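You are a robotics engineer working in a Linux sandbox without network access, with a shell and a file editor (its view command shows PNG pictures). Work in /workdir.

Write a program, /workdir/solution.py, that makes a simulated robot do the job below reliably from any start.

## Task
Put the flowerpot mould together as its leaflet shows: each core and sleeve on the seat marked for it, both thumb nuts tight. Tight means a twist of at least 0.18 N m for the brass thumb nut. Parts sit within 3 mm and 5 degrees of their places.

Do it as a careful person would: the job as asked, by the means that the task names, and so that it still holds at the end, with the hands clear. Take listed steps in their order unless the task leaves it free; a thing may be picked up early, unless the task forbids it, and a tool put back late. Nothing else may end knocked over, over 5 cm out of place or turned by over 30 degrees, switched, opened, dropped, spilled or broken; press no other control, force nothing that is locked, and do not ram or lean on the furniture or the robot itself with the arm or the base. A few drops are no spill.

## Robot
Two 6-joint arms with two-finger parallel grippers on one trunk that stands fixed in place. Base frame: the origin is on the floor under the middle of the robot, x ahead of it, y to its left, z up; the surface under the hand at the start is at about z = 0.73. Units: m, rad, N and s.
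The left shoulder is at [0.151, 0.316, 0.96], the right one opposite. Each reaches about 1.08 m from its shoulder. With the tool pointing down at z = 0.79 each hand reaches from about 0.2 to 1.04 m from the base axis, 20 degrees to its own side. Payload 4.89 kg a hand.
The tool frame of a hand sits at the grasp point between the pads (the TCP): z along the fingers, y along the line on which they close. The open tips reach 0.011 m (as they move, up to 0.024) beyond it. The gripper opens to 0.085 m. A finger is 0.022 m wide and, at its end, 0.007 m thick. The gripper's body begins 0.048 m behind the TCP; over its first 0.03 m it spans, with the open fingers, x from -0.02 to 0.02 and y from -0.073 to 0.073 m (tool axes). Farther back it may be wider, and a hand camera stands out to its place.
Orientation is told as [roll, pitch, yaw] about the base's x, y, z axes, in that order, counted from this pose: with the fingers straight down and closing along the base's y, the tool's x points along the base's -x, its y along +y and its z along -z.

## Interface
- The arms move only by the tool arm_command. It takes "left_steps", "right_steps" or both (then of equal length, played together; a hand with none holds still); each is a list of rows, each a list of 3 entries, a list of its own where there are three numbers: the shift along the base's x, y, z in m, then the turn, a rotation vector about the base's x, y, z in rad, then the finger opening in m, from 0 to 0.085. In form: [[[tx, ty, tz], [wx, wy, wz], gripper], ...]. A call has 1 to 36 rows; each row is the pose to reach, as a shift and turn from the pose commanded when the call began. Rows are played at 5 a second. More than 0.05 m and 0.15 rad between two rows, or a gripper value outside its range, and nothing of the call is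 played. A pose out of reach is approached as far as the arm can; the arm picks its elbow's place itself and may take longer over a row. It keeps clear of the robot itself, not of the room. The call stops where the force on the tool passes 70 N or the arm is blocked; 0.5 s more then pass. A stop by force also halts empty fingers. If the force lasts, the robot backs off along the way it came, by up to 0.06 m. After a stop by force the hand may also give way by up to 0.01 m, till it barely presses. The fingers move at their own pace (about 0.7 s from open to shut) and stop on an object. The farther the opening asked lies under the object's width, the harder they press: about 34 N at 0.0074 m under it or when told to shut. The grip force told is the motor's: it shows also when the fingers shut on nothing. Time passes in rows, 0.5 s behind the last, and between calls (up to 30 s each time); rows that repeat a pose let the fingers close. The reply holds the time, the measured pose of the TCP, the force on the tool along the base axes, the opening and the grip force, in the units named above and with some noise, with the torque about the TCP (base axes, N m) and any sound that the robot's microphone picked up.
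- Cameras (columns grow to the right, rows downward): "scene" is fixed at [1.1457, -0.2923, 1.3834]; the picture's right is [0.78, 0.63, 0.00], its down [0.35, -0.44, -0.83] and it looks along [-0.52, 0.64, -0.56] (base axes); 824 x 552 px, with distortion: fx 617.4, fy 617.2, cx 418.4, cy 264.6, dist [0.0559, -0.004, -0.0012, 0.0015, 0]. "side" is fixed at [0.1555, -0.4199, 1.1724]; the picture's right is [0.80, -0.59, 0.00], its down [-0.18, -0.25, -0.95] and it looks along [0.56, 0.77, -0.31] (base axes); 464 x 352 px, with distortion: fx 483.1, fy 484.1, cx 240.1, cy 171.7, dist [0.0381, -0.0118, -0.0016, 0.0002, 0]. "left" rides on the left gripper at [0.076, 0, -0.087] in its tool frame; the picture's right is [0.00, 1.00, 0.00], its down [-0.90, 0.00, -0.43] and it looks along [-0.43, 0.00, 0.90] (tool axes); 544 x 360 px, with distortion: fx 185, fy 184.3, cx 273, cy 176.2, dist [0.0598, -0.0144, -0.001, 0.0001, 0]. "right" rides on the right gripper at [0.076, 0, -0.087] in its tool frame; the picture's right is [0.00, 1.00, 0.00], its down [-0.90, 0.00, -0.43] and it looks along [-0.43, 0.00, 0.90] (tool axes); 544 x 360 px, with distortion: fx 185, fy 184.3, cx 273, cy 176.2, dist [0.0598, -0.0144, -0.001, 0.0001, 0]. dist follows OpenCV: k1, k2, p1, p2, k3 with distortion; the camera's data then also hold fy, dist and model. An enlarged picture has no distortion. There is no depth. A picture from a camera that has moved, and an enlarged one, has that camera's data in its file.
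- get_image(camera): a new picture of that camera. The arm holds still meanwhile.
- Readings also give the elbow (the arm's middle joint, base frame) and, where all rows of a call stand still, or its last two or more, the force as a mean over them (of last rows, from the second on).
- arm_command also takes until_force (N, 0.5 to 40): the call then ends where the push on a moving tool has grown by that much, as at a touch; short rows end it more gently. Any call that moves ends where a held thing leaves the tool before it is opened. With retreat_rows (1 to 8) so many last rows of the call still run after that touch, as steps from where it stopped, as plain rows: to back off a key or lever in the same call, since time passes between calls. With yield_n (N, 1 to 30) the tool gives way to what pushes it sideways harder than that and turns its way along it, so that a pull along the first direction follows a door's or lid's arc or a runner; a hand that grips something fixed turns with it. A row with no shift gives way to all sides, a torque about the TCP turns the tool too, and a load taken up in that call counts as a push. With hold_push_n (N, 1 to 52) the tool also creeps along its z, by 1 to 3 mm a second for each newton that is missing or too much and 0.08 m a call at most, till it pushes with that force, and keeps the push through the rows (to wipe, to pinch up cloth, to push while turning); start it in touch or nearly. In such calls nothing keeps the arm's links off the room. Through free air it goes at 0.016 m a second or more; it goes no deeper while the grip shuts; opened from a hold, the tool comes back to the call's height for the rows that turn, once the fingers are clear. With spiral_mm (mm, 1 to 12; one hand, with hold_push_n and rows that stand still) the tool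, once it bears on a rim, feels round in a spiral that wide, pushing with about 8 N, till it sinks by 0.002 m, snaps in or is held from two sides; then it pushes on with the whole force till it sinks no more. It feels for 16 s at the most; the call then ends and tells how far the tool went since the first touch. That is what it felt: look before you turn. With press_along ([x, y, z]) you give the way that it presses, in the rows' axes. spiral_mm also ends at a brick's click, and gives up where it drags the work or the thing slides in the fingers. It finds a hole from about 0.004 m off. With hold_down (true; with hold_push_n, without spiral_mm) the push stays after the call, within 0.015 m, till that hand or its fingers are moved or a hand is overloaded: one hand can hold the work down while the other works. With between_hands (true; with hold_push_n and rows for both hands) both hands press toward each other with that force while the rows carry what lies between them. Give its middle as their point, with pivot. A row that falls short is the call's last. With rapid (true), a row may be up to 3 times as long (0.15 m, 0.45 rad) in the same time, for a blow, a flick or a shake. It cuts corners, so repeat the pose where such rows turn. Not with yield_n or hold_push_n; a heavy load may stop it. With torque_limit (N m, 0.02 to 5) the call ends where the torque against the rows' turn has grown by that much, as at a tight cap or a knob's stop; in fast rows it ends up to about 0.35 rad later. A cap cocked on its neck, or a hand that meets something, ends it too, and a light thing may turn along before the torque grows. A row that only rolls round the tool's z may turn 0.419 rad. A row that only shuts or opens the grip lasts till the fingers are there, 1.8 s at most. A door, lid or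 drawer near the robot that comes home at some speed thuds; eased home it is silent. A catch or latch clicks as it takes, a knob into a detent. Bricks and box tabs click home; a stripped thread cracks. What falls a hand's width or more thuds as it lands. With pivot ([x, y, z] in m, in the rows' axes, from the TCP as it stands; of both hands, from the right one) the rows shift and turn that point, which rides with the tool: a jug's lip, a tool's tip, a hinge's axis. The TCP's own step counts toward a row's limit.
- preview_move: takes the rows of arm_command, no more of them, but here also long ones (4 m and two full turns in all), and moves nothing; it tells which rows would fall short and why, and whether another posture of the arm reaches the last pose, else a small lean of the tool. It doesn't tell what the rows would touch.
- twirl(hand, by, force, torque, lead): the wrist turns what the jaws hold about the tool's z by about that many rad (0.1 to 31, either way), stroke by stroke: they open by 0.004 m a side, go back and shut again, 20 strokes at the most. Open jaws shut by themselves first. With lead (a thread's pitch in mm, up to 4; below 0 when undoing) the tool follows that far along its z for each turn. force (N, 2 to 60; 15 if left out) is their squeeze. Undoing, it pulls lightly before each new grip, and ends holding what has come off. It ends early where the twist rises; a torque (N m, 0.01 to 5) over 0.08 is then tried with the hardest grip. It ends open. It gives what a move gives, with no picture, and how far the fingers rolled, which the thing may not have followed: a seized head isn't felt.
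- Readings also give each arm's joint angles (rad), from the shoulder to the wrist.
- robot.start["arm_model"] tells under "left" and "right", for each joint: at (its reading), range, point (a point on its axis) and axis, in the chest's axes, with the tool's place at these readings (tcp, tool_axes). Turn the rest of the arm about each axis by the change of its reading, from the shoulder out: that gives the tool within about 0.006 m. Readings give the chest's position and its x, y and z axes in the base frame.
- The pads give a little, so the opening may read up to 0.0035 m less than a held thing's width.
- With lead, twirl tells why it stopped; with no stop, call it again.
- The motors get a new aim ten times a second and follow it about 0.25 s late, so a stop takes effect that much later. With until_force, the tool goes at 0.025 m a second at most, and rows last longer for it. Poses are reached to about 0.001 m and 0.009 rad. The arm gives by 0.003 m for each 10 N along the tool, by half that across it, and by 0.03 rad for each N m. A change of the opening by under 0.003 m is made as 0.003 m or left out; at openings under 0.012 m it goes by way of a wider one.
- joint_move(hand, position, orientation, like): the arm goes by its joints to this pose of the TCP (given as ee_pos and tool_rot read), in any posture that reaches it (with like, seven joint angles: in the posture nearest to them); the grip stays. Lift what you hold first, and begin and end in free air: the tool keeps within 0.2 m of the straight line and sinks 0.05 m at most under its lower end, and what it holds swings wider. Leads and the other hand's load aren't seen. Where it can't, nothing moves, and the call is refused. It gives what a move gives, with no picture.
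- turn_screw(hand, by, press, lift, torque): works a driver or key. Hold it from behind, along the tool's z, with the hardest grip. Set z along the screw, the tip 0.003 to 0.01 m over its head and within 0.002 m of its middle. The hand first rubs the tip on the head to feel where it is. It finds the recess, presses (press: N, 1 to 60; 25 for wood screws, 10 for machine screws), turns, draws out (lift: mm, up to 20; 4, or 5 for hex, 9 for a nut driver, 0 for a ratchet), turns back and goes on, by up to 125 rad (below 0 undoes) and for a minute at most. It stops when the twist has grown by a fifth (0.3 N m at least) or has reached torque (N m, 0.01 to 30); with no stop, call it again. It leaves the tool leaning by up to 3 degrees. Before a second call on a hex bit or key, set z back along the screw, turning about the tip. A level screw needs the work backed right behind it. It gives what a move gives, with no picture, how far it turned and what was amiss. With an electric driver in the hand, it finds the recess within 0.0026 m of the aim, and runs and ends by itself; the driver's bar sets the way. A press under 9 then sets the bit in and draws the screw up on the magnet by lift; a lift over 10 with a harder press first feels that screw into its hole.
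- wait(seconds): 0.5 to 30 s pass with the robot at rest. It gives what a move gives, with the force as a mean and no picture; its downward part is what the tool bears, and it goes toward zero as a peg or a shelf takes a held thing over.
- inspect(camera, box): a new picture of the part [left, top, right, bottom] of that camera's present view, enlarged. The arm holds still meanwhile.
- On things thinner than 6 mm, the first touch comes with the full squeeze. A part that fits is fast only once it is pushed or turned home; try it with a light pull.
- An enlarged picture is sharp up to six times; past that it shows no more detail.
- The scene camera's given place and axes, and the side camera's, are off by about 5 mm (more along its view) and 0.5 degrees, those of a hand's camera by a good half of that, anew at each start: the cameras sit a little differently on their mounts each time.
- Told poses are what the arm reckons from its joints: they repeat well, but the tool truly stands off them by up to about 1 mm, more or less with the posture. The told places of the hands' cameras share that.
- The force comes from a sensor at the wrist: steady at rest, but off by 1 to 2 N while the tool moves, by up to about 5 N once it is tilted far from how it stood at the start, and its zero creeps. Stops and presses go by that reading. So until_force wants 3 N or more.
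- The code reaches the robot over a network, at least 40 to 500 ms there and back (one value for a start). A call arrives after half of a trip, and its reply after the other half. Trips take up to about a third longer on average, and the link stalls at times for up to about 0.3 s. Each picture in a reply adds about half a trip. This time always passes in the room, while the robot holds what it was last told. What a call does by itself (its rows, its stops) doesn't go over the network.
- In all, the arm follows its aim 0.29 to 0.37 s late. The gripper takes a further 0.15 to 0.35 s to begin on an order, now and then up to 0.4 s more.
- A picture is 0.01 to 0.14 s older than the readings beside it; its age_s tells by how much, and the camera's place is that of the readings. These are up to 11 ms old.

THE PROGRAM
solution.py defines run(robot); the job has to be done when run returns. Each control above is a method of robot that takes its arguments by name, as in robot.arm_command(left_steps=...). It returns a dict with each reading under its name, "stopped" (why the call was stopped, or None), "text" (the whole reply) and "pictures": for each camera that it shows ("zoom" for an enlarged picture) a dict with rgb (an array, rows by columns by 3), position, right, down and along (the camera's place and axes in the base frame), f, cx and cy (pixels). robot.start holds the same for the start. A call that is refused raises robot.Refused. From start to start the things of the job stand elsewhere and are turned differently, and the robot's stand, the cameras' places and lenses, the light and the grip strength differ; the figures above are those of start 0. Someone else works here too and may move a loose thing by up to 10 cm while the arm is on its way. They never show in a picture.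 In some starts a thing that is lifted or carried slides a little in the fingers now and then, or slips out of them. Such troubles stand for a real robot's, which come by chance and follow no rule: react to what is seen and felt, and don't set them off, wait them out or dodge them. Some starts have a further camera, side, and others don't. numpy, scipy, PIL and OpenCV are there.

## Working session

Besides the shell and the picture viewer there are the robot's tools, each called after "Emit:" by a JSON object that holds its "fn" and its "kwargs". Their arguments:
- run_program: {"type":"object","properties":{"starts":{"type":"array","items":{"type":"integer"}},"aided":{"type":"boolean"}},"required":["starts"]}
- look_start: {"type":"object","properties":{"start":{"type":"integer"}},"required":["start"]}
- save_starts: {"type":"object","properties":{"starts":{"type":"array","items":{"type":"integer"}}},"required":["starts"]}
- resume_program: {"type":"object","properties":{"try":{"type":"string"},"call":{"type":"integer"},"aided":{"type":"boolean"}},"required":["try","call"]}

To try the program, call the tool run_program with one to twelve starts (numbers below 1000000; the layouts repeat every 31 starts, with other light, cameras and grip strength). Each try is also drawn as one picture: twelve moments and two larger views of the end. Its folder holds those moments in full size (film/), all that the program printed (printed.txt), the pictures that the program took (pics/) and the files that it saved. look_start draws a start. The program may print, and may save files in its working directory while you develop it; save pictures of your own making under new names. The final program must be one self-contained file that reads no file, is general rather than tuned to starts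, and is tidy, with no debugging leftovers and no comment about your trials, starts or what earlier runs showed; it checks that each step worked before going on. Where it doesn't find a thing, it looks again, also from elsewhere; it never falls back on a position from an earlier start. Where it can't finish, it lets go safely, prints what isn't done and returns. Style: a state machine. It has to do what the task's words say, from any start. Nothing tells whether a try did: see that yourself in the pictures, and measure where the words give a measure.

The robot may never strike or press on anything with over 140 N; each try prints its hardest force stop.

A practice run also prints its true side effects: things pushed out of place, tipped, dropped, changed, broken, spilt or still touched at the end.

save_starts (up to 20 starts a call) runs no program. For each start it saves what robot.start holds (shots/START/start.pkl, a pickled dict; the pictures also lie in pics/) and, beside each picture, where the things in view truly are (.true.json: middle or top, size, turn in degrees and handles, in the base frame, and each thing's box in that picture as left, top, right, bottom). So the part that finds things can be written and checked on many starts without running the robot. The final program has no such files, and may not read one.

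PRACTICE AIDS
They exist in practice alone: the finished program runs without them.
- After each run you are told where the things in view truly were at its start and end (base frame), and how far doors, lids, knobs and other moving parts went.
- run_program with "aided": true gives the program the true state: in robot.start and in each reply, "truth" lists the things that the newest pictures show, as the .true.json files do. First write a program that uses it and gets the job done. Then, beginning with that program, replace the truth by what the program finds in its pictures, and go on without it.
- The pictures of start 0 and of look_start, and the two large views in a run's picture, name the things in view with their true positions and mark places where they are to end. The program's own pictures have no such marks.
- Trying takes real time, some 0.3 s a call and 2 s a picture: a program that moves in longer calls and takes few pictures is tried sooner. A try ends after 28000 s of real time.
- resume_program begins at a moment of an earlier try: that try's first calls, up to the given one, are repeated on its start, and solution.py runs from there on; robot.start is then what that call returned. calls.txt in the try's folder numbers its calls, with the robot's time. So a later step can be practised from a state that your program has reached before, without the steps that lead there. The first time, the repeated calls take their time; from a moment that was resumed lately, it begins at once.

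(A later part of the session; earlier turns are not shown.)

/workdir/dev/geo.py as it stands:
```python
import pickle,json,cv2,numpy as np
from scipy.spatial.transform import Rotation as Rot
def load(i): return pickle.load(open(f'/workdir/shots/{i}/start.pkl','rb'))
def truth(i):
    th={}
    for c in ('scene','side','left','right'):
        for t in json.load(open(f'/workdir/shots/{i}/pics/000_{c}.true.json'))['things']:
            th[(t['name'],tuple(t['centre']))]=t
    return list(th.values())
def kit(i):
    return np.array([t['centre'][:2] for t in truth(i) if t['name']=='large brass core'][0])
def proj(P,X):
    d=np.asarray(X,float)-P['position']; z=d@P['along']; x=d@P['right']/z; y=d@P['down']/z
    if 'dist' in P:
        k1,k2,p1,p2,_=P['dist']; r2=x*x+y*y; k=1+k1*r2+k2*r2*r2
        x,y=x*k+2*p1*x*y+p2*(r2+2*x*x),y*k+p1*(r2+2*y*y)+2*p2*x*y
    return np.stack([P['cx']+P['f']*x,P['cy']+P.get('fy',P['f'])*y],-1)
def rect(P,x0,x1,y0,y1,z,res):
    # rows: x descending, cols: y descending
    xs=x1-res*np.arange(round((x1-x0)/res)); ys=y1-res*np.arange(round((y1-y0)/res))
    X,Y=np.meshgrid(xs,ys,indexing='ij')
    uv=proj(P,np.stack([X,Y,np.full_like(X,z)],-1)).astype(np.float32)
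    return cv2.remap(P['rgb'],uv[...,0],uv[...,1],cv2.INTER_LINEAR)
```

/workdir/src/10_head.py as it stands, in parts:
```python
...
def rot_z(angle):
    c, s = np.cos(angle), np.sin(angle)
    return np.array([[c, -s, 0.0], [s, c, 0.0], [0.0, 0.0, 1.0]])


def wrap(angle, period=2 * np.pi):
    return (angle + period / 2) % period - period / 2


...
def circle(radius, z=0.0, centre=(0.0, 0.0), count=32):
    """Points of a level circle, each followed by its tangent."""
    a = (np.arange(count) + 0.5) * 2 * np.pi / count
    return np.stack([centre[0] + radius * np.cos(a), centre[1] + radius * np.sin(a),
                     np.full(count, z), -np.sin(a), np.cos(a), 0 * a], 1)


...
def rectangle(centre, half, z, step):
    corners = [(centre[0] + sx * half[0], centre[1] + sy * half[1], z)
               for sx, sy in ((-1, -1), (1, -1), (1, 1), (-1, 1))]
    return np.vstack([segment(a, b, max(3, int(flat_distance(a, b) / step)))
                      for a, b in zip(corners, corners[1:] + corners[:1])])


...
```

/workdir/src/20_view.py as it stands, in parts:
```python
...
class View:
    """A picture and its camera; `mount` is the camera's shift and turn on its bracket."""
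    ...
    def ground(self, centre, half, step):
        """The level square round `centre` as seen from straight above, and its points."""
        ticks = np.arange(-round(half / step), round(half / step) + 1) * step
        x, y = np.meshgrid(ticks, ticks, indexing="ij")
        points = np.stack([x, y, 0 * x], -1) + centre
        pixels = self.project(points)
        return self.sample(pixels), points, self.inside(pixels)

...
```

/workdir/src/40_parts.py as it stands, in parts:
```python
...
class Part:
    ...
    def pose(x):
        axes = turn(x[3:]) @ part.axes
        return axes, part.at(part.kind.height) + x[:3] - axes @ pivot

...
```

View /workdir/start0/pics/000_scene.png

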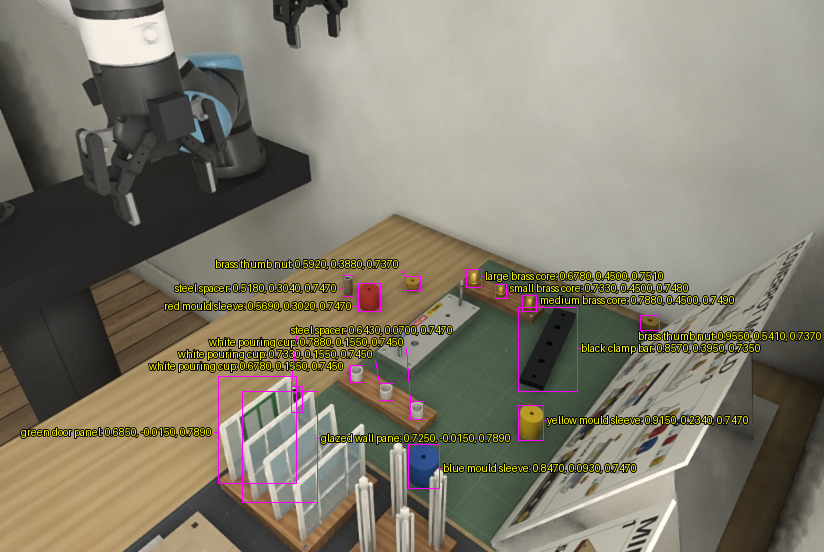

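```bash
cd /workdir && python3 dev/tr.py && cat dev/tr.py dev/a2.py dev/a3.py dev/t4.py dev/t1.py && python3 -c "
import pickle
s=pickle.load(open('shots/0/start.pkl','rb'))
print(s.keys())
import pprint
pprint.pprint(s['arm_model']['left'],width=160,compact=True)
" && cat shots/0/pics/000_scene.true.json | head -c 1500
```

```text
0 bar(857,395,y-78,z0.73) B(847,93) nut(592,388) nut(955,541) cL(678,450) cM(788,450) R(569,302) cS(733,450,y-90) sp(518,304) sp(643,70) cup(678,155) cup(733,155) cup(788,155) Y(915,234)
1 bar(645,409,y-102,z0.73) B(331,222) nut(372,428) nut(553,619) cL(478,550) cM(588,550) R(714,373) cS(533,550,y-90) sp(562,451) sp(688,599) cup(478,255) cup(533,255) cup(588,255) Y(634,275)
2 bar(643,454,y-98,z0.73) B(710,352) nut(394,450) nut(632,632) cL(478,600) cM(588,600) R(566,425) cS(533,600,y-90) sp(652,304) sp(737,577) cup(478,305) cup(533,305) cup(588,305) Y(714,499)
3 bar(445,289,y28,z0.73) B(760,168) nut(606,580) nut(778,576) cL(578,500) cM(688,500) R(768,494) cS(633,500,y-90) sp(637,422) sp(700,421) cup(578,205) cup(633,205) cup(688,205) Y(688,356)
4 bar(798,329,y-84,z0.73) B(521,362) nut(734,440) nut(741,381) cL(628,500) cM(738,500) R(758,139) cS(683,500,y-90) sp(603,442) sp(883,325) cup(628,205) cup(683,205) cup(738,205) Y(873,264)
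5 bar(740,389,y-132,z0.73) B(681,267) nut(690,591) nut(780,538) cL(578,500) cM(688,500) R(527,371) cS(633,500,y-90) sp(577,152) sp(644,156) cup(578,205) cup(633,205) cup(688,205) Y(576,575)
6 bar(677,179,y75,z0.73) B(598,241) nut(348,285) nut(454,500) cL(478,450) cM(588,450) R(646,483) cS(533,450,y-90) sp(415,166) sp(541,85) cup(478,155) cup(533,155) cup(588,155) Y(598,118)
7 bar(858,282,y-90,z0.73) B(506,353) nut(547,497) nut(569,271) cL(678,450) cM(788,450) R(542,196) cS(733,450,y-90) sp(799,283) sp(907,264) cup(678,155) cup(733,155) cup(788,155) Y(644,513)
8 bar(827,293,y-101,z0.73) B(864,144) nut(569,307) nut(829,530) cL(628,500) cM(738,500) R(864,430) cS(683,500,y-90) sp(594,217) sp(600,157) cup(628,205) cup(683,205) cup(738,205) Y(543,110)
9 bar(735,418,y-110,z0.73) B(432,405) nut(601,565) nut(622,276) cL(528,500) cM(638,500) R(771,251) cS(583,500,y-90) sp(621,327) sp(730,198) cup(528,205) cup(583,205) cup(638,205) Y(407,268)
10 bar(806,273,y93,z0.73) B(472,125) nut(801,476) nut(845,541) cL(628,450) cM(738,450) R(801,420) cS(683,450,y-90) sp(553,220) sp(721,315) cup(628,155) cup(683,155) cup(738,155) Y(779,82)
11 bar(703,305,y-90,z0.73) B(763,206) nut(608,326) nut(760,416) cL(528,450) cM(638,450) R(465,75) cS(583,450,y-90) sp(634,252) sp(684,145) cup(528,155) cup(583,155) cup(638,155) Y(454,210)
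12 bar(830,399,y-86,z0.73) B(679,134) nut(752,354) nut(813,139) cL(628,500) cM(738,500) R(621,563) cS(683,500,y-90) sp(541,265) sp(837,270) cup(628,205) cup(683,205) cup(738,205) Y(492,281)
13 bar(654,314,y-152,z0.73) B(377,293) nut(341,423) nut(398,193) cL(478,450) cM(588,450) R(676,492) cS(533,450,y-90) sp(591,213) sp(705,167) cup(478,155) cup(533,155) cup(588,155) Y(539,513)
14 bar(693,302,y113,z0.73) B(558,238) nut(674,657) nut(728,457) cL(478,600) cM(588,600) R(639,460) cS(533,600,y-90) sp(339,346) sp(544,434) cup(478,305) cup(533,305) cup(588,305) Y(532,669)
15 bar(817,267,y-81,z0.73) B(830,478) nut(498,428) nut(742,325) cL(628,450) cM(738,450) R(508,341) cS(683,450,y-90) sp(651,119) sp(738,373) cup(628,155) cup(683,155) cup(738,155) Y(596,102)
16 bar(362,281,y-128,z0.73) B(689,329) nut(393,450) nut(594,287) cL(478,500) cM(588,500) R(672,537) cS(533,500,y-90) sp(562,337) sp(658,276) cup(478,205) cup(533,205) cup(588,205) Y(628,416)
17 bar(681,392,y92,z0.73) B(414,555) nut(534,574) nut(609,555) cL(478,500) cM(588,500) R(417,455) cS(533,500,y-90) sp(626,393) sp(644,199) cup(478,205) cup(533,205) cup(588,205) Y(372,286)
18 bar(356,305,y103,z0.73) B(586,339) nut(554,615) nut(618,410) cL(478,550) cM(588,550) R(670,472) cS(533,550,y-90) sp(657,335) sp(674,627) cup(478,255) cup(533,255) cup(588,255) Y(412,579)
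19 bar(323,504,y-82,z0.73) B(644,443) nut(601,345) nut(636,246) cL(478,500) cM(588,500) R(718,139) cS(533,500,y-90) sp(333,268) sp(536,362) cup(478,205) cup(533,205) cup(588,205) Y(394,352)
20 bar(699,282,y-152,z0.73) B(455,533) nut(450,339) nut(671,395) cL(528,450) cM(638,450) R(325,333) cS(583,450,y-90) sp(495,139) sp(707,154) cup(528,155) cup(583,155) cup(638,155) Y(675,86)
21 bar(725,278,y-171,z0.73) B(757,143) nut(784,581) nut(795,477) cL(578,500) cM(688,500) R(508,334) cS(633,500,y-90) sp(422,211) sp(688,145) cup(578,205) cup(633,205) cup(688,205) Y(699,574)
22 bar(759,180,y-91,z0.73) B(632,534) nut(577,504) nut(749,422) cL(578,450) cM(688,450) R(517,98) cS(633,450,y-90) sp(687,339) sp(821,161) cup(578,155) cup(633,155) cup(688,155) Y(733,492)
23 bar(695,361,y-119,z0.73) B(510,283) nut(532,531) nut(548,447) cL(578,500) cM(688,500) R(505,138) cS(633,500,y-90) sp(802,197) sp(804,267) cup(578,205) cup(633,205) cup(688,205) Y(445,253)
24 bar(801,357,y-104,z0.73) B(497,222) nut(601,525) nut(699,83) cL(578,450) cM(688,450) R(733,524) cS(633,450,y-90) sp(659,319) sp(835,111) cup(578,155) cup(633,155) cup(688,155) Y(504,303)
25 bar(722,200,y9,z0.73) B(738,422) nut(538,537) nut(775,601) cL(628,550) cM(738,550) R(547,398) cS(683,550,y-90) sp(570,303) sp(764,357) cup(628,255) cup(683,255) cup(738,255) Y(848,385)
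26 bar(380,311,y54,z0.73) B(704,201) nut(573,569) nut(737,485) cL(528,500) cM(638,500) R(627,292) cS(583,500,y-90) sp(679,253) sp(688,142) cup(528,205) cup(583,205) cup(638,205) Y(470,507)
27 bar(751,299,y-92,z0.73) B(414,164) nut(449,414) nut(686,523) cL(578,450) cM(688,450) R(465,337) cS(633,450,y-90) sp(590,413) sp(677,388) cup(578,155) cup(633,155) cup(688,155) Y(533,379)
28 bar(781,307,y100,z0.73) B(513,455) nut(441,344) nut(686,364) cL(578,450) cM(688,450) R(762,479) cS(633,450,y-90) sp(549,384) sp(654,205) cup(578,155) cup(633,155) cup(688,155) Y(827,470)
29 bar(651,281,y-91,z0.73) B(388,216) nut(399,277) nut(619,94) cL(478,450) cM(588,450) R(580,330) cS(533,450,y-90) sp(545,287) sp(678,451) cup(478,155) cup(533,155) cup(588,155) Y(720,305)
30 bar(797,395,y-93,z0.73) B(551,252) nut(473,349) nut(867,339) cL(628,450) cM(738,450) R(460,428) cS(683,450,y-90) sp(742,244) sp(884,168) cup(628,155) cup(683,155) cup(738,155) Y(693,513)
import json,glob
for i in range(31):
    th={}
    for c in ('scene','side','left','right'):
        for t in json.load(open(f'/workdir/shots/{i}/pics/000_{c}.true.json'))['things']:
            th[(t['name'],tuple(t['centre']))]=t
    out=[]
    ab={'small brass core':'cS','medium brass core':'cM','large brass core':'cL','yellow mould sleeve':'Y','red mould sleeve':'R','blue mould sleeve':'B','white pouring cup':'cup','black clamp bar':'bar','steel spacer':'sp','brass thumb nut':'nut'}
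    for (n,c),t in sorted(th.items()):
        if n in ab: out.append(f"{ab[n]}({c[0]*1000:.0f},{c[1]*1000:.0f}"+(f",y{t['yaw']:.0f}" if ab[n] in('bar','cS') else '')+(f",z{t['foot_top_z'][0]}" if ab[n]=='bar' else '')+(f",T{t['tilt']}" if t['tilt'] else '')+")")
    print(i,' '.join(out))
from geo import *
log=pickle.load(open('../runs/006_start1/log.pkl','rb'))
ims=[]
for e in log:
    if e['tag']=='plate':
        im=rect(e['pic'],0.44,0.53,0.30,0.51,0.742,0.00025)[:,:,::-1].copy()
        for k in range(0,im.shape[1],40): cv2.line(im,(k,0),(k,8),(0,0,255))
        for k in range(0,im.shape[0],40): cv2.line(im,(0,k),(8,k),(0,0,255))
        ims.append(im)
cv2.imwrite('m.png',np.vstack([np.hstack(ims[j:j+2]) for j in (0,4)]))
from geo import *
log=pickle.load(open('../runs/006_start1/log.pkl','rb'))
G=[e for e in log if e['tag']=='gripper']
ims=[]
for e,ax in zip(G,(0,1,1,1)):
    s=e['state']; p=np.array(s['left_ee_pos']); R=Rot.from_euler('xyz',s['left_tool_rot']).as_matrix()@np.diag([-1.,1,-1])
    P=e['pic']; print(R.T@(P['position']-p))
    res=0.0004
    a=np.arange(-0.11,0.11,res); z=np.arange(-0.2,0.04,res)
    Z,A=np.meshgrid(z,a,indexing='ij')
    X=p+Z[...,None]*R[:,2]+A[...,None]*R[:,ax]
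    uv=proj(P,X).astype(np.float32)
    im=cv2.remap(P['rgb'],uv[...,0],uv[...,1],cv2.INTER_CUBIC)[:,:,::-1]
    im=(255*(im/255.)**0.6).astype(np.uint8).copy()
    for v in np.arange(-0.1,0.101,0.02):
        k=int(round((v+0.11)/res)); im[::4,k]=(0,0,255); cv2.putText(im,'%d'%round(v*1000),(k-10,12),0,0.35,(255,0,0))
    for v in np.arange(-0.18,0.03,0.02):
        k=int(round((v+0.2)/res)); im[k,::4]=(0,0,255); cv2.putText(im,'%d'%round(v*1000),(0,k),0,0.35,(255,0,0))
    ims.append(im)
cv2.imwrite('m.png',np.vstack([np.hstack(ims[:2]),np.hstack(ims[2:])]))
import glob,pickle,time,sys
from geo import truth
exec(''.join(open(f).read() for f in sorted(glob.glob('/workdir/src/[1234]*.py'))))
np.set_printoptions(suppress=True,linewidth=150)
NM={'small brass core':CORES[0],'medium brass core':CORES[1],'large brass core':CORES[2],'yellow mould sleeve':SLEEVES[0],'red mould sleeve':SLEEVES[1],'blue mould sleeve':SLEEVES[2],'white pouring cup':CUP,'black clamp bar':BAR,'steel spacer':SPACER,'brass thumb nut':NUT}
cal=pickle.load(open('cal7.pkl','rb'))
for d,(mount,pl) in cal.items():
    i=int(d.split('start')[1]); T=[t for t in truth(i) if t['name'] in NM]
    log=pickle.load(open(d+'/log.pkl','rb'))
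    vs=[View(e['pic'],mount) for e in log if e['tag']=='survey'][:6]
    t0=time.time(); out=[]
    hit={id(t):[] for t in T}
    for v in vs:
        ray=v.axes.T@np.r_[(np.array([272,180])-v.middle)/v.focal,1]; c=v.position+ray*(0.73-v.position[2])/ray[2]
        for k in set(NM.values()):
            z=pl[2]-0.014+(0.013 if k.peg else 0)
            for p in find(v,k,np.r_[c[:2],z],0.22):
                m=[t for t in T if NM[t['name']] is k and flat_distance(t['centre'],p.origin)<0.004]
                if m: hit[id(m[0])].append((round(p.support,2),round(flat_distance(m[0]['centre'],p.origin)*1000,1)))
                else: out.append(f"FP {k.name} {np.round((p.origin-pl[:3])[:2]*1000)} {p.support:.2f}")
    print(i,round(time.time()-t0,1),'; '.join(f"{NM[t['name']].name[:6]} {max(hit[id(t)],default='MISS')}" for t in T)); print('    ',out)
import glob,pickle,time
exec(''.join(open(f).read() for f in sorted(glob.glob('/workdir/src/[123]*.py'))))
np.set_printoptions(suppress=True,linewidth=150)
res={}
for d in sorted(glob.glob('/workdir/runs/007_*')):
    log=pickle.load(open(d+'/log.pkl','rb'))
    v=View([e for e in log if e['tag']=='find'][1]['pic'])
    t=time.time()
    pose,sc=match_plate(v,np.array([0.59,0.36,0.744]),0.22,np.arange(60)*np.pi/30,0.003)
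    t1=time.time()-t
    pose,sh=measure_plate(v,pose)
    views=[View(e['pic']) for e in log if e['tag']=='plate']
    ms=[measure_plate(w,pose) for w in views]
    mount,pl,err=calibrate(views,[m[0] for m in ms])
    print(d[-8:],round(sc,2),np.round(pose,4),round(sh,2),[round(float(m[1]),2) for m in ms],round(t1,1),round(time.time()-t,1))
    print('   ',np.round(mount*1000,1),np.round(pl*1000,1),round(err,2))
    for w in views:
        x,oe=fit(w,plate_outline,pl,[1*MM,0.8*MM]); print('       ',np.round((x-pl)*1000,2),end='')
    print()
    res[d]=(mount,pl)
pickle.dump(res,open('cal7.pkl','wb'))
dict_keys(['stopped', 'text', 'time_s', 'left_ee_pos', 'left_tool_rot', 'left_ft_force', 'left_ft_torque', 'left_opening', 'left_gripper_force', 'left_joint angles', 'left_elbow', 'right_ee_pos', 'right_tool_rot', 'right_ft_force', 'right_ft_torque', 'right_opening', 'right_gripper_force', 'right_joint angles', 'right_elbow', 'chest position', 'chest axes', 'pictures', 'arm_model'])
{'at': [-0.71489, -0.68138, 0.0, 2.13209, 1.45159, 1.57115, -0.71401],
 'axis': [[0.0, 0.0, -1.0], [-0.6555, 0.7552, 0.0], [0.0, 0.0, 0.0], [-0.6555, 0.7552, 0.0], [0.6555, -0.7552, 0.0], [0.7552, 0.6555, 0.0008],
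          [-0.0004, -0.0008, 1.0]],
 'point': [[0.06, 0.42, 0.0], [0.1505, 0.3158, 0.0], [0.1505, 0.3158, 0.0], [-0.1376, 0.2393, 0.3301], [0.1564, 0.4944, 0.377], [0.2396, 0.3985, 0.377],
           [0.3152, 0.4641, 0.2771]],
 'range': [[-2.96706, 2.96706], [-1.65806, 1.95477], [0.0, 0.0], [0.03491, 2.86234], [-1.15192, 4.76475], [-2.96706, 2.96706], [-3.05433, 3.05433]],
 'slides': [False, False, False, False, False, False, False],
 'tcp': [0.3152, 0.4642, 0.1351],
 'tool_axes': [[-1.0, -0.0009, -0.0004], [-0.0009, 1.0, 0.0008], [0.0004, 0.0008, -1.0]]}
{"time_s": 0.0, "things": [{"name": "small brass core", "centre": [0.733, 0.45, 0.748], "size": [0.018, 0.018, 0.028], "yaw": -90.0, "tilt": 0, "foot_top_z": [0.734, 0.762], "box": [495, 284, 506, 298]}, {"name": "yellow mould sleeve", "centre": [0.915, 0.234, 0.747], "size": [0.03, 0.029, 0.034], "yaw": 130.0, "tilt": 0, "foot_top_z": [0.73, 0.764], "box": [518, 405, 543, 440]}, {"name": "white pouring cup", "centre": [0.678, 0.155, 0.745], "size": [0.018, 0.018, 0.023], "yaw": -90.0, "tilt": 0, "foot_top_z": [0.734, 0.757], "box": [350, 365, 363, 382]}, {"name": "medium brass core", "centre": [0.788, 0.45, 0.749], "size": [0.022, 0.022, 0.031], "yaw": -90.0, "tilt": 0, "foot_top_z": [0.734, 0.765], "box": [522, 295, 536, 311]}, {"name": "red mould sleeve", "centre": [0.569, 0.302, 0.747], "size": [0.034, 0.032, 0.034], "yaw": -121.0, "tilt": 0, "foot_top_z": [0.73, 0.764], "box": [358, 283, 380, 311]}, {"name": "white pouring cup", "centre": [0.733, 0.155, 0.745], "size": [0.018, 0.018, 0.023], "yaw": -90.0, "tilt": 0, "foot_top_z": [0.734, 0.757], "box": [379, 383, 393, 400]}, {"name": "large brass core", "centre": [0.678, 0.45, 0.751], "size": [0.026, 0.026, 0.034], "yaw": -90.0, "tilt": 0, "foot_top_z": [0.734, 0.768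], "box": [466, 269, 481, 287]}, {"name": "blue mould sleeve", "centre": [0.847, 0.093, 0.747], "size": [0.038, 0.036, 0.034], "yaw": -160.0, "tilt": 0, "foot_top_z": [0.73, 0.764], "box": [408, 444, 439, 488]}, {"name": "white pouring cup", "centre": [0.788,
```

```bash
cd /workdir && cat > dev/e1.py <<'EOF'
import numpy as np, pickle
from scipy.spatial.transform import Rotation as Rot
R0=np.diag([-1.,1.,-1.])
def att(roll,lean,yaw): return Rot.from_euler('xyz',[roll,lean,yaw]).as_matrix()@R0
class H:
    def __init__(s,robot,h='left'):
        s.robot=robot; s.h=h; s.g=0.085; s.r=robot.start; s.aim=s.meas()
    def meas(s): return np.r_[s.r[s.h+'_ee_pos'],s.r[s.h+'_tool_rot']]
    def go(s,t,hold=1,step=0.045,quiet=False,**kw):
        t=np.array(t,float); a=s.aim
        n=int(max(1,np.ceil(np.linalg.norm((t-a)[:3])/step),np.ceil(np.linalg.norm((t-a)[3:])/0.13)))
        rows=[]
        for k in range(1,n+1):
            p=a+(t-a)*k/n
            rows.append([list(p[:3]-a[:3]),list(Rot.from_matrix(att(*p[3:])@att(*a[3:]).T).as_rotvec()),s.g])
        rows+=[rows[-1]]*hold
        s.r=s.robot.arm_command(**{s.h+'_steps':rows},**kw); s.aim=t
        if not quiet: print('go',np.round(t,4),'err',np.round((s.meas()-t)*1000,1),s.r['stopped'],s.r[s.h+'_ft_force'],s.r['time_s'])
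def run(robot):
    np.set_printoptions(suppress=True,linewidth=200)
    L=H(robot); R=H(robot,'right')
    R.go([0.45,-0.35,1.08,0,0,0])
    t=np.array([0.648,0.355,0.86,0,0,-1.57])
    L.go(t)
    print(L.r['text'])
    print('zero');
    for i in range(3): L.go(t)
    print('small y')
    for i in range(5): L.go(L.aim+[0,0.0003,0,0,0,0])
    print('small -x')
    for i in range(5): L.go(L.aim+[-0.0003,0,0,0,0,0])
    print('down/up')
    for i in range(3):
        L.go(t-[0,0,0.03,0,0,0]); L.go(t)
    print('hold3')
    for i in range(2):
        L.go(t-[0,0,0.03,0,0,0],hold=3); L.go(t,hold=3)
    print('correct')
    for tt in (t+[0,0.08,-0.03,0,0,0],t+[0,-0.08,-0.03,0,0.2,0]):
        L.go(tt)
        for i in range(4):
            e=L.meas()-tt; L.go(L.aim-e,quiet=True); print('   res',np.round((L.meas()-tt)*1000,1),'aim',np.round((L.aim-tt)*1000,1))
        for i in range(3): L.go(L.aim-[0,0,0.005,0,0,0],step=0.002,until_force=5)
EOF
cp dev/e1.py solution.py
```

```text
(no output)
```

Emit:
{"fn": "run_program", "kwargs": {"starts": [4]}}

```text
start 4: the program ran to its end; ended at 67 s after 41 calls; force stops 0; side effects: none; picture: runs/008_start4/film.png
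truly, at the start (base frame, m): small brass core middle [0.683, 0.5, 0.748], turned -90.0 degrees; yellow mould sleeve middle [0.873, 0.264, 0.747], turned -65.0 degrees; white pouring cup middle [0.628, 0.205, 0.745], turned -90.0 degrees; medium brass core middle [0.738, 0.5, 0.749], turned -90.0 degrees; red mould sleeve middle [0.758, 0.139, 0.747], turned -77.0 degrees; white pouring cup middle [0.683, 0.205, 0.745], turned -90.0 degrees; large brass core middle [0.628, 0.5, 0.751], turned -90.0 degrees; blue mould sleeve middle [0.521, 0.362, 0.747], turned -10.0 degrees; white pouring cup middle [0.738, 0.205, 0.745], turned -90.0 degrees; black clamp bar middle [0.798, 0.329, 0.735], turned -84.0 degrees; steel spacer middle [0.603, 0.442, 0.747], turned 45.0 degrees; steel spacer middle [0.883, 0.325, 0.747], turned -15.0 degrees; brass thumb nut middle [0.741, 0.381, 0.737], turned -86.0 degrees; brass thumb nut middle [0.734, 0.44, 0.737], turned -83.0 degrees; green door panel middle [0.635, 0.035, 0.789], turned -90.0 degrees; glazed wall pane middle [0.675, 0.035, 0.789], turned -90.0 degrees
truly, at the end (base frame, m): small brass core middle [0.683, 0.5, 0.748], turned -90.0 degrees; yellow mould sleeve middle [0.873, 0.264, 0.747], turned -65.0 degrees; white pouring cup middle [0.628, 0.205, 0.745], turned -90.0 degrees; medium brass core middle [0.738, 0.5, 0.749], turned -90.0 degrees; red mould sleeve middle [0.758, 0.139, 0.747], turned -77.0 degrees; white pouring cup middle [0.683, 0.205, 0.745], turned -90.0 degrees; large brass core middle [0.628, 0.5, 0.751], turned -90.0 degrees; blue mould sleeve middle [0.521, 0.362, 0.747], turned -10.0 degrees; white pouring cup middle [0.738, 0.205, 0.745], turned -90.0 degrees; black clamp bar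 middle [0.798, 0.329, 0.735], turned -84.0 degrees; steel spacer middle [0.603, 0.442, 0.747], turned 45.0 degrees; steel spacer middle [0.883, 0.325, 0.747], turned -15.0 degrees; brass thumb nut middle [0.741, 0.381, 0.737], turned -86.0 degrees; brass thumb nut middle [0.734, 0.44, 0.737], turned -83.0 degrees; green door panel middle [0.635, 0.035, 0.789], turned -90.0 degrees; glazed wall pane middle [0.675, 0.035, 0.789], turned -90.0 degrees
.    -1.57 ] err [ 0.2  0.   0.   0.   2.  -1. ] None [-0.3, -0.3, -0.6] 28.0
go [ 0.648  0.355  0.83   0.     0.    -1.57 ] err [ 0.2 -0.2  0.4  0.   2.  -1. ] None [-0.3, 0.0, 0.5] 29.4
go [ 0.648  0.355  0.86   0.     0.    -1.57 ] err [ 0.5  0.   0.1  0.   2.  -1. ] None [0.0, -0.3, -0.5] 30.8
go [ 0.648  0.355  0.83   0.     0.    -1.57 ] err [ 0.3 -0.2  0.4  0.   2.  -1. ] None [-0.1, -0.3, 0.0] 32.2
go [ 0.648  0.355  0.86   0.     0.    -1.57 ] err [ 0.3 -0.1  0.3  0.   2.  -1. ] None [-0.3, -0.4, -0.7] 33.6
hold3
go [ 0.648  0.355  0.83   0.     0.    -1.57 ] err [-0.2 -0.1 -0.1  0.   2.  -1. ] None [-0.1, -0.3, 0.0] 35.5
go [ 0.648  0.355  0.86   0.     0.    -1.57 ] err [-0.1 -0.2  0.5  0.   2.  -1. ] None [-0.4, -0.2, -0.7] 37.2
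go [ 0.648  0.355  0.83   0.     0.    -1.57 ] err [-0.1 -0.4  0.4  0.   2.  -1. ] None [-0.2, -0.2, 0.3] 39.1
go [ 0.648  0.355  0.86   0.     0.    -1.57 ] err [-0.1 -0.4  0.2  0.   2.  -1. ] None [0.1, -0.1, -0.3] 40.9
correct
go [ 0.648  0.435  0.83   0.     0.    -1.57 ] err [-0.5 -0.2 -0.2  0.   0.  -1. ] None [0.0, -0.6, -0.2] 42.6
   res [ 0.5  0.4  0.7  0.   2.  -1. ] aim [0.5 0.2 0.2 0.  0.  1. ]
   res [-0.3 -0.3 -0.2  0.   2.  -1. ] aim [ 0.  -0.2 -0.5  0.  -2.   2. ]
   res [ 0.1  0.3 -0.1  0.   2.  -1. ] aim [ 0.3  0.1 -0.3  0.  -4.   3. ]
   res [ 0.1  0.3 -0.1  0.   2.  -1. ] aim [ 0.2 -0.2 -0.2  0.  -6.   4. ]
go [ 0.6482  0.4348  0.8248  0.     -0.006  -1.566 ] err [ 0.2  0.5  0.1  0.   8.  -5. ] None [-0.4, -0.3, 0.1] 50.0
go [ 0.6482  0.4348  0.8198  0.     -0.006  -1.566 ] err [-0.   0.4  0.2  0.   8.  -5. ] None [-0.4, -0.2, 0.4] 51.9
go [ 0.6482  0.4348  0.8148  0.     -0.006  -1.566 ] err [ 0.2  0.4  0.5  0.   8.  -5. ] None [-0.5, -0.4, 0.4] 53.7
go [ 0.648  0.275  0.83   0.     0.2   -1.57 ] err [-0.2 -0.4  0.5  2.   1.   2. ] None [-0.5, 0.2, -0.6] 55.7
   res [ 0.   0.2 -0.5  2.   1.   2. ] aim [ 0.2  0.4 -0.5 -2.  -1.  -2. ]
   res [ 0.  -0.1  0.5 -3.  -5.  -6. ] aim [ 0.2  0.2 -0.  -4.  -2.  -4. ]
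   res [-0.2 -0.1 -0.6  3.   3.   4. ] aim [ 0.2  0.3 -0.5 -1.   3.   2. ]
   res [ 0.6  0.2  0.5 -3.  -3.  -6. ] aim [ 0.4  0.4  0.1 -4.   0.  -2. ]
go [ 0.6484  0.2754  0.8251 -0.004   0.2    -1.572 ] err [ 0.2 -0.3  0.5  1.  -3.  -4. ] None [-0.4, -0.3, -0.2] 63.2
go [ 0.6484  0.2754  0.8201 -0.004   0.2    -1.572 ] err [ 0.2  0.   0.5  1.  -3.  -4. ] None [-0.5, -0.6, 0.1] 65.1
go [ 0.6484  0.2754  0.8151 -0.004   0.2    -1.572 ] err [ 0.1  0.   0.7  1.  -3.  -4. ] None [-0.4, -0.5, 0.5] 66.9
```

```bash
cd /workdir && head -36 runs/008_start4/printed.txt
```

```text
go [ 0.45 -0.35  1.08  0.    0.    0.  ] err [ 0.   0.4 -0.4  2.   0.   0. ] None [0.0, 0.8, -0.2] 2.9
go [ 0.648  0.355  0.86   0.     0.    -1.57 ] err [ 0.  -0.7 -0.5  4.   2.  -1. ] None [-0.4, 0.0, -0.3] 6.8
time_s: 6.8
left_ee_pos: [0.648, 0.3543, 0.8595]
left_tool_rot: [0.004, 0.002, -1.571]
left_ft_force: [-0.4, 0.0, -0.3]
left_ft_torque: [-0.01, -0.05, -0.01]
left_opening: 0.0852
left_gripper_force: 0.0
left_joint angles: [-0.117, 0.415, 0.0, 1.84, 2.258, 1.573, -1.688]
left_elbow: [0.2308, 0.4329, 1.349]
right_ee_pos: [0.4498, -0.3497, 1.0795]
right_tool_rot: [0.0, 0.0, 0.0]
right_ft_force: [0.0, 0.7, -0.1]
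right_ft_torque: [-0.11, 0.01, 0.01]
right_opening: 0.0852
right_gripper_force: 0.0
right_joint angles: [-0.168, -0.278, 0.0, 1.969, 1.691, 1.571, -0.168]
right_elbow: [-0.0539, -0.3941, 1.369]
left joints allow a turn about the tool's z of: [1.222, -4.712]
chest position: [-0.0001, 0.0002, 0.9601]
chest axes: [[1.0, -0.0001, 0.0001], [0.0001, 1.0, 0.0], [-0.0001, 0.0, 1.0]]
zero
go [ 0.648  0.355  0.86   0.     0.    -1.57 ] err [-0.1 -0.5 -0.4  4.   2.  -1. ] None [-0.4, 0.0, -0.4] 8.2
go [ 0.648  0.355  0.86   0.     0.    -1.57 ] err [-0.1 -0.5 -0.4  4.   2.  -1. ] None [-0.4, 0.0, -0.2] 9.6
go [ 0.648  0.355  0.86   0.     0.    -1.57 ] err [-0.1 -0.5 -0.4  4.   2.  -1. ] None [-0.6, 0.0, -0.2] 11.0
small y
go [ 0.648   0.3553  0.86    0.      0.     -1.57  ] err [ 0.2  0.2  0.   4.   2.  -1. ] None [-0.5, -0.1, 0.0] 12.4
go [ 0.648   0.3556  0.86    0.      0.     -1.57  ] err [ 0.1 -0.3  0.   4.   2.  -1. ] None [-0.4, -0.2, -0.3] 13.9
go [ 0.648   0.3559  0.86    0.      0.     -1.57  ] err [ 0.1 -0.5  0.   4.   2.  -1. ] None [-0.2, -0.2, -0.4] 15.3
go [ 0.648   0.3562  0.86    0.      0.     -1.57  ] err [ 0.1 -0.8  0.   4.   2.  -1. ] None [-0.4, -0.2, -0.2] 16.7
go [ 0.648   0.3565  0.86    0.      0.     -1.57  ] err [-0.7 -0.1 -0.1  4.   2.  -1. ] None [-0.1, -0.4, 0.0] 18.1
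small -x
go [ 0.6477  0.3565  0.86    0.      0.     -1.57  ] err [-0.4 -0.1 -0.2  4.   2.  -1. ] None [-0.3, -0.2, -0.1] 19.5
go [ 0.6474  0.3565  0.86    0.      0.     -1.57  ] err [-0.1 -0.1 -0.2  4.   2.  -1. ] None [0.0, -0.2, -0.1] 20.9
go [ 0.6471  0.3565  0.86    0.      0.     -1.57  ] err [ 0.2 -0.1 -0.2  4.   2.  -1. ] None [-0.3, -0.4, -0.1] 22.3
```

```bash
cd /workdir/dev && python3 - <<'EOF'
from geo import *
import numpy as np
np.set_printoptions(suppress=True,precision=4,linewidth=160)
print({tuple(np.round(np.array(load(i)['arm_model']['left']['point'][0])+load(i)['chest position'],3)) for i in range(31)})
print(np.array([load(i)['left_ee_pos']+load(i)['left_tool_rot'] for i in range(31)]).min(0),np.array([load(i)['left_ee_pos']+load(i)['left_tool_rot'] for i in range(31)]).max(0))
print(np.array([load(i)['right_ee_pos']+load(i)['right_tool_rot'] for i in range(31)]).min(0),np.array([load(i)['right_ee_pos']+load(i)['right_tool_rot'] for i in range(31)]).max(0))
P=load(0)['pictures']['scene']
def ray(P,u,v):
    x=cv2.undistortPoints(np.array([[[u,v]]],float),np.array([[P['f'],0,P['cx']],[0,P['fy'],P['cy']],[0,0,1]]),np.array(P['dist']))[0,0]
    return x[0]*np.array(P['right'])+x[1]*np.array(P['down'])+np.array(P['along'])
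for uv,z in (((310,153),0.7975),((310,153),0.81),((310,181),0.76),((262,138),0.7975)):
    d=ray(P,*uv); print(uv,z,P['position']+d*(z-P['position'][2])/d[2])
print({k:(v if k!='rgb' else v.shape) for k,v in load(0)['pictures']['left'].items()})
EOF
```

```text
{(np.float64(0.06), np.float64(0.42), np.float64(0.96))}
[ 0.3088  0.4017  0.9964 -0.003  -0.004  -0.002 ] [0.4522 0.551  1.1019 0.002  0.002  0.002 ]
[ 0.4421 -0.4338  0.9977  0.     -0.005  -0.002 ] [0.5606 0.0916 1.1015 0.004  0.     0.004 ]
(310, 153) 0.7975 [0.1265 0.5746 0.7975]
(310, 153) 0.81 [0.1482 0.5561 0.81  ]
(310, 181) 0.76 [0.1728 0.5264 0.76  ]
(262, 138) 0.7975 [-0.0258  0.5612  0.7975]
{'position': array([0.2397, 0.4637, 1.1816]), 'right': array([-0.0017,  1.    ,  0.0014]), 'down': array([0.9022, 0.0008, 0.4313]), 'along': array([ 0.4313,  0.002 , -0.9022]), 'f': 185.0, 'cx': 273.0, 'cy': 176.2, 'fy': 184.3, 'dist': array([ 0.0598, -0.0144, -0.001 ,  0.0001,  0.    ]), 'model': 'radial', 'age_s': 0.12, 'rgb': (360, 544, 3)}
```

```bash
cd /workdir && cat > src/50_room.py <<'EOF'


# ---------------------------------------------------------------- the arm and what it must not touch
# A pose is (x, y, z, roll, lean, yaw) of the left hand's grasp point; a positive lean lifts the camera.

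SHOULDER = np.array([0.06, 0.42, 0.96])
UPPER_ARM, FOREARM = 0.425, 0.392
WRIST_BEHIND, WRIST_LINK, WRIST_ASIDE = 0.242, 0.1, 0.134
CAMERA = np.array([0.076, 0.0, -0.087])
CAMERA_PITCH = 0.446
WIDE_OPEN = 0.085
PAD_HALF = 0.011


def tool_axes(pose):
    return Rotation.from_euler("xyz", np.asarray(pose)[..., 3:]).as_matrix() @ np.diag([-1.0, 1.0, -1.0])


def raised(pose, by):
    return pose + np.array([0.0, 0.0, by, 0.0, 0.0, 0.0])


def posture(poses):
    """For each pose: balls (centre, radius) round the wrist's housings, and whether the joints allow it."""
    axes = tool_axes(poses)
    back = -axes[..., 2]
    wrist = poses[:, :3] + WRIST_BEHIND * back
    x, y, z = (wrist - SHOULDER).T
    span = np.sqrt(np.maximum(x * x + y * y - WRIST_ASIDE ** 2, 1e-6))
    heading = np.arctan2(y, x) + np.arctan2(WRIST_ASIDE, span)
    ahead = np.stack([np.cos(heading), np.sin(heading), 0 * heading], 1)
    pitch = np.arctan2(np.sum(back * ahead, 1), back[:, 2])
    link = ahead * np.cos(pitch)[:, None] - UP * np.sin(pitch)[:, None]
    stretch = np.hypot(span - WRIST_LINK * np.cos(pitch), z + WRIST_LINK * np.sin(pitch))
    expected = poses[:, 5] - heading
    twist = np.arctan2(np.sum(np.cross(axes[..., 0], link) * back, 1), -np.sum(axes[..., 0] * link, 1))
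    allowed = ((np.abs(expected + wrap(twist - expected)) < 2.85)
               & (stretch > 0.17) & (stretch < UPPER_ARM + FOREARM - 0.02))
    knuckle = wrist - WRIST_LINK * link
    centres = np.stack([wrist, knuckle, knuckle + 0.147 * np.cross(UP, ahead)], 1)
    return centres, np.array([0.06, 0.055, 0.05]), allowed


def finger_reach(opening):
    """How far the fingertips stand out beyond the grasp point."""
    return np.sqrt(0.0573 ** 2 - (opening / 2 - 0.0051) ** 2) - 0.0327


def hand_shape(opening):
    """Balls (x, y, z, radius) in the tool's frame that trace the fingers, the body and the camera."""
    inner, tip = opening / 2, finger_reach(opening)
    contour = np.array([(0.02, 0.0, -0.048), (0.02, 0.015, -0.048), (PAD_HALF, inner, tip - 0.0375),
                        (PAD_HALF, inner, tip), (PAD_HALF, inner + 0.007, tip),
                        (PAD_HALF, inner + 0.014, tip - 0.006), (0.0135, inner + 0.032, tip - 0.04),
                        (0.02, 0.064 + 0.1 * opening, -0.062 - 0.3 * opening)])
    trace = np.vstack([np.linspace(a, b, int(np.linalg.norm(b - a) / 0.007) + 1, endpoint=False)
                       for a, b in zip(contour[:-1], contour[1:])] + [contour[-1:]])
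    balls = [(across * x, side * y, z, 0.0)
             for x, y, z in trace for side in (-1, 1) for across in (-1, -0.33, 0.33, 1)]
    balls += [(0.0, 0.0, z, 0.042) for z in np.arange(-0.09, -0.21, -0.03)]
    balls += [(-0.045, y, z, 0.015) for y in (-0.008, 0.008) for z in (-0.092, -0.117)]
    balls += [(0.055, 0.0, -0.103, 0.02), (0.074, 0.0, -0.103, 0.02), (0.086, 0.0, -0.097, 0.02)]
    return np.array(balls)


def part_points(part):
    sort = part.kind
    if sort is BAR:
        points = np.vstack([rectangle((0, 0), BAR_HALF, z, 6 * MM) for z in (0.0, sort.height)])
    else:
        points = np.vstack([circle(radius, z, count=12) for radius, z in sort.profile])
    return points[:, :3] @ part.axes.T + part.origin


def part_block(part):
    """An upright block round a part: (x, y, yaw, half length, half width, rounding, top)."""
    sort, top = part.kind, part_points(part)[:, 2].max()
    if sort is BAR:
        return (*part.origin[:2], part.yaw, *BAR_HALF, 0.0, top)
    x, y, _ = part.axes[:, 2] * (sort.height + sort.peg) / 2
    return (*part.at((sort.height - sort.peg) / 2)[:2], np.arctan2(y, x), np.hypot(x, y), 0.0, sort.radius, top)


# The fixed things of the workplace in the plate's frame: (x, y, half length, half width, rounding, top).
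CORE_RACK = (0.035, 0.144, 0.074, 0.022, 0.0, -0.001)
CUP_RACK = (0.035, -0.151, 0.074, 0.020, 0.0, -0.001)
PLATE = (*PLATE_MIDDLE, *PLATE_HALF, 0.0, 0.0)
TABLE = (0.0, 0.0, 1.0, 1.0, 0.0, -PLATE_HEIGHT)
SUPPORTS = (CORE_RACK, CUP_RACK, PLATE, TABLE)
STUDS = tuple((0.0, y, 0.0, 0.0, 0.003, STUD_HEIGHT) for y in (-STUD_Y, STUD_Y))
OTHER_KIT = ((0.0465, -0.37, 0.0625, 0.1, 0.0, 0.102), (0.194, -0.374, 0.032, 0.1, 0.0, 0.125),
             (0.103, -0.359, 0.133, 0.1, 0.0, 0.008))
WALL_Y = 0.265
LEAFLET_SLOPE = 0.55         # from the upright, away from the robot
FINGER_SINK = 0.004          # fingertips may come this much nearer to a support than to other things


class Room:
    """What is known of the workplace: the plate, the leaflet's foot, and the parts."""

    def __init__(self, plate):
        self.origin, self.yaw = plate[:3], plate[3]
        self.axes = rot_z(self.yaw)
        self.leaflet = (0.22, 0.0)       # x = first + second * y, in the plate's frame
        self.parts = []

    def point(self, x, y, z=0.0):
        return self.origin + self.axes @ (x, y, z)

    def local(self, points):
        return (points - self.origin) @ self.axes

    def support(self, point):
        """The rack, plate or table under a point."""
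        x, y, _ = self.local(point)
        return next((s for s in SUPPORTS if abs(x - s[0]) < s[2] and abs(y - s[1]) < s[3]), TABLE)

    def blocks(self, without):
        fixed = [(*self.point(x, y)[:2], self.yaw, *size, self.origin[2] + top - FINGER_SINK * (k < len(SUPPORTS)))
                 for k, (x, y, *size, top) in enumerate(SUPPORTS + STUDS + OTHER_KIT)]
        return fixed + [part_block(part) for part in self.parts if part is not without]

    def distance(self, points, without=None, headroom=0.0):
        """From each point to the nearest thing; `headroom` counts all but wall and leaflet as that much larger."""
        x, y, z = np.moveaxis(self.local(points), -1, 0)
        before = (self.leaflet[0] + self.leaflet[1] * y - x) / np.hypot(1.0, self.leaflet[1])
        least = np.minimum(WALL_Y - y, before * np.cos(LEAFLET_SLOPE) + (z + PLATE_HEIGHT) * np.sin(LEAFLET_SLOPE))
        x, y, z = np.moveaxis(points, -1, 0)
        for bx, by, yaw, length, width, rounding, top in self.blocks(without):
            along = np.abs((x - bx) * np.cos(yaw) + (y - by) * np.sin(yaw)) - length
            across = np.abs((y - by) * np.cos(yaw) - (x - bx) * np.sin(yaw)) - width
            beside = np.sqrt(np.maximum(along, 0) ** 2 + np.maximum(across, 0) ** 2) - rounding
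            beside += np.minimum(np.maximum(along, across), 0)
            least = np.minimum(least, np.maximum(beside, z - top) - headroom)
        return least

    def clearance(self, poses, shape, without=None, headroom=0.0):
        """For each pose: the gap between the robot and the room, negative where it can't be taken."""
        poses = np.atleast_2d(poses)
        centres, radii, allowed = posture(poses)
        points = poses[:, None, :3] + shape[:, :3] @ tool_axes(poses).transpose(0, 2, 1)
        gaps = self.distance(np.concatenate([points, centres], 1), without, headroom) - np.append(shape[:, 3], radii)
        return np.where(allowed, gaps.min(1), -1.0)
EOF
cat > dev/t5.py <<'EOF'
import glob,pickle,time
exec(''.join(open(f).read() for f in sorted(glob.glob('/workdir/src/[12345]*.py'))))
np.set_printoptions(suppress=True,linewidth=150,precision=4)
print(len(hand_shape(0.04)))
log=pickle.load(open('../runs/007_start3/log.pkl','rb'))
for e in log[1:9]:
    s=e['state']; pose=np.r_[s['left_ee_pos'],s['left_tool_rot']]
    c,r,ok=posture(pose[None]); print(pose,s['left_joint angles'],ok)
EOF
cd dev && python3 t5.py && python3 - <<'EOF'
import glob,pickle,time
exec(''.join(open(f).read() for f in sorted(glob.glob('/workdir/src/[12345]*.py'))))
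cal=pickle.load(open('cal7.pkl','rb'))
ims=[]
for d,(mount,pl) in cal.items():
    log=pickle.load(open(d+'/log.pkl','rb'))
    v=View([e for e in log if e['tag']=='find'][1]['pic'],mount)
    v2=View([e for e in log if e['tag']=='survey'][-1]['pic'],mount)
    im,_,seen=v2.ground(pl[:3]+[0.12,0,-0.014],0.28,0.0015)
    ims.append((im*seen[...,None])[::-1,::-1,::-1].astype(np.uint8))
cv2.imwrite('m.png',np.vstack([np.hstack(ims[:3]),np.hstack(ims[3:])]))
EOF
```

```text
275
[ 0.6195  0.3296  1.0499  0.002   0.44   -0.001 ] [-0.066, 0.422, 0.0, 1.239, 1.223, 1.6, -0.061] [ True]
[0.6463 0.3552 0.8784 0.004  0.304  0.    ] [-0.105, 0.517, 0.0, 1.56, 1.777, 1.606, -0.099] [ True]
[ 0.6196  0.2784  0.8627 -0.009   0.548  -1.302 ] [0.208, 0.545, 0.0, 1.641, 1.904, 2.047, -1.021] [ True]
[ 0.5607  0.3551  0.8813  0.002  -0.304   0.003 ] [-0.162, 0.145, 0.0, 2.288, 2.735, 1.524, -0.152] [ True]
[ 0.599   0.3612  0.8869 -0.002   0.      1.503 ] [-0.141, 0.276, 0.0, 1.955, 2.232, 1.571, 1.361] [ True]
[0.5572 0.3794 0.8785 0.002  0.304  2.599 ] [-0.305, 0.131, 0.0, 2.283, 2.616, 1.344, 2.316] [ True]
[ 0.5157  0.3553  0.9983  0.      0.298  -0.003 ] [-0.133, 0.108, 0.0, 1.784, 1.597, 1.611, -0.131] [ True]
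[ 0.5157  0.3553  0.9983  0.      0.298  -0.003 ] [-0.133, 0.108, 0.0, 1.784, 1.597, 1.611, -0.131] [ True]
```

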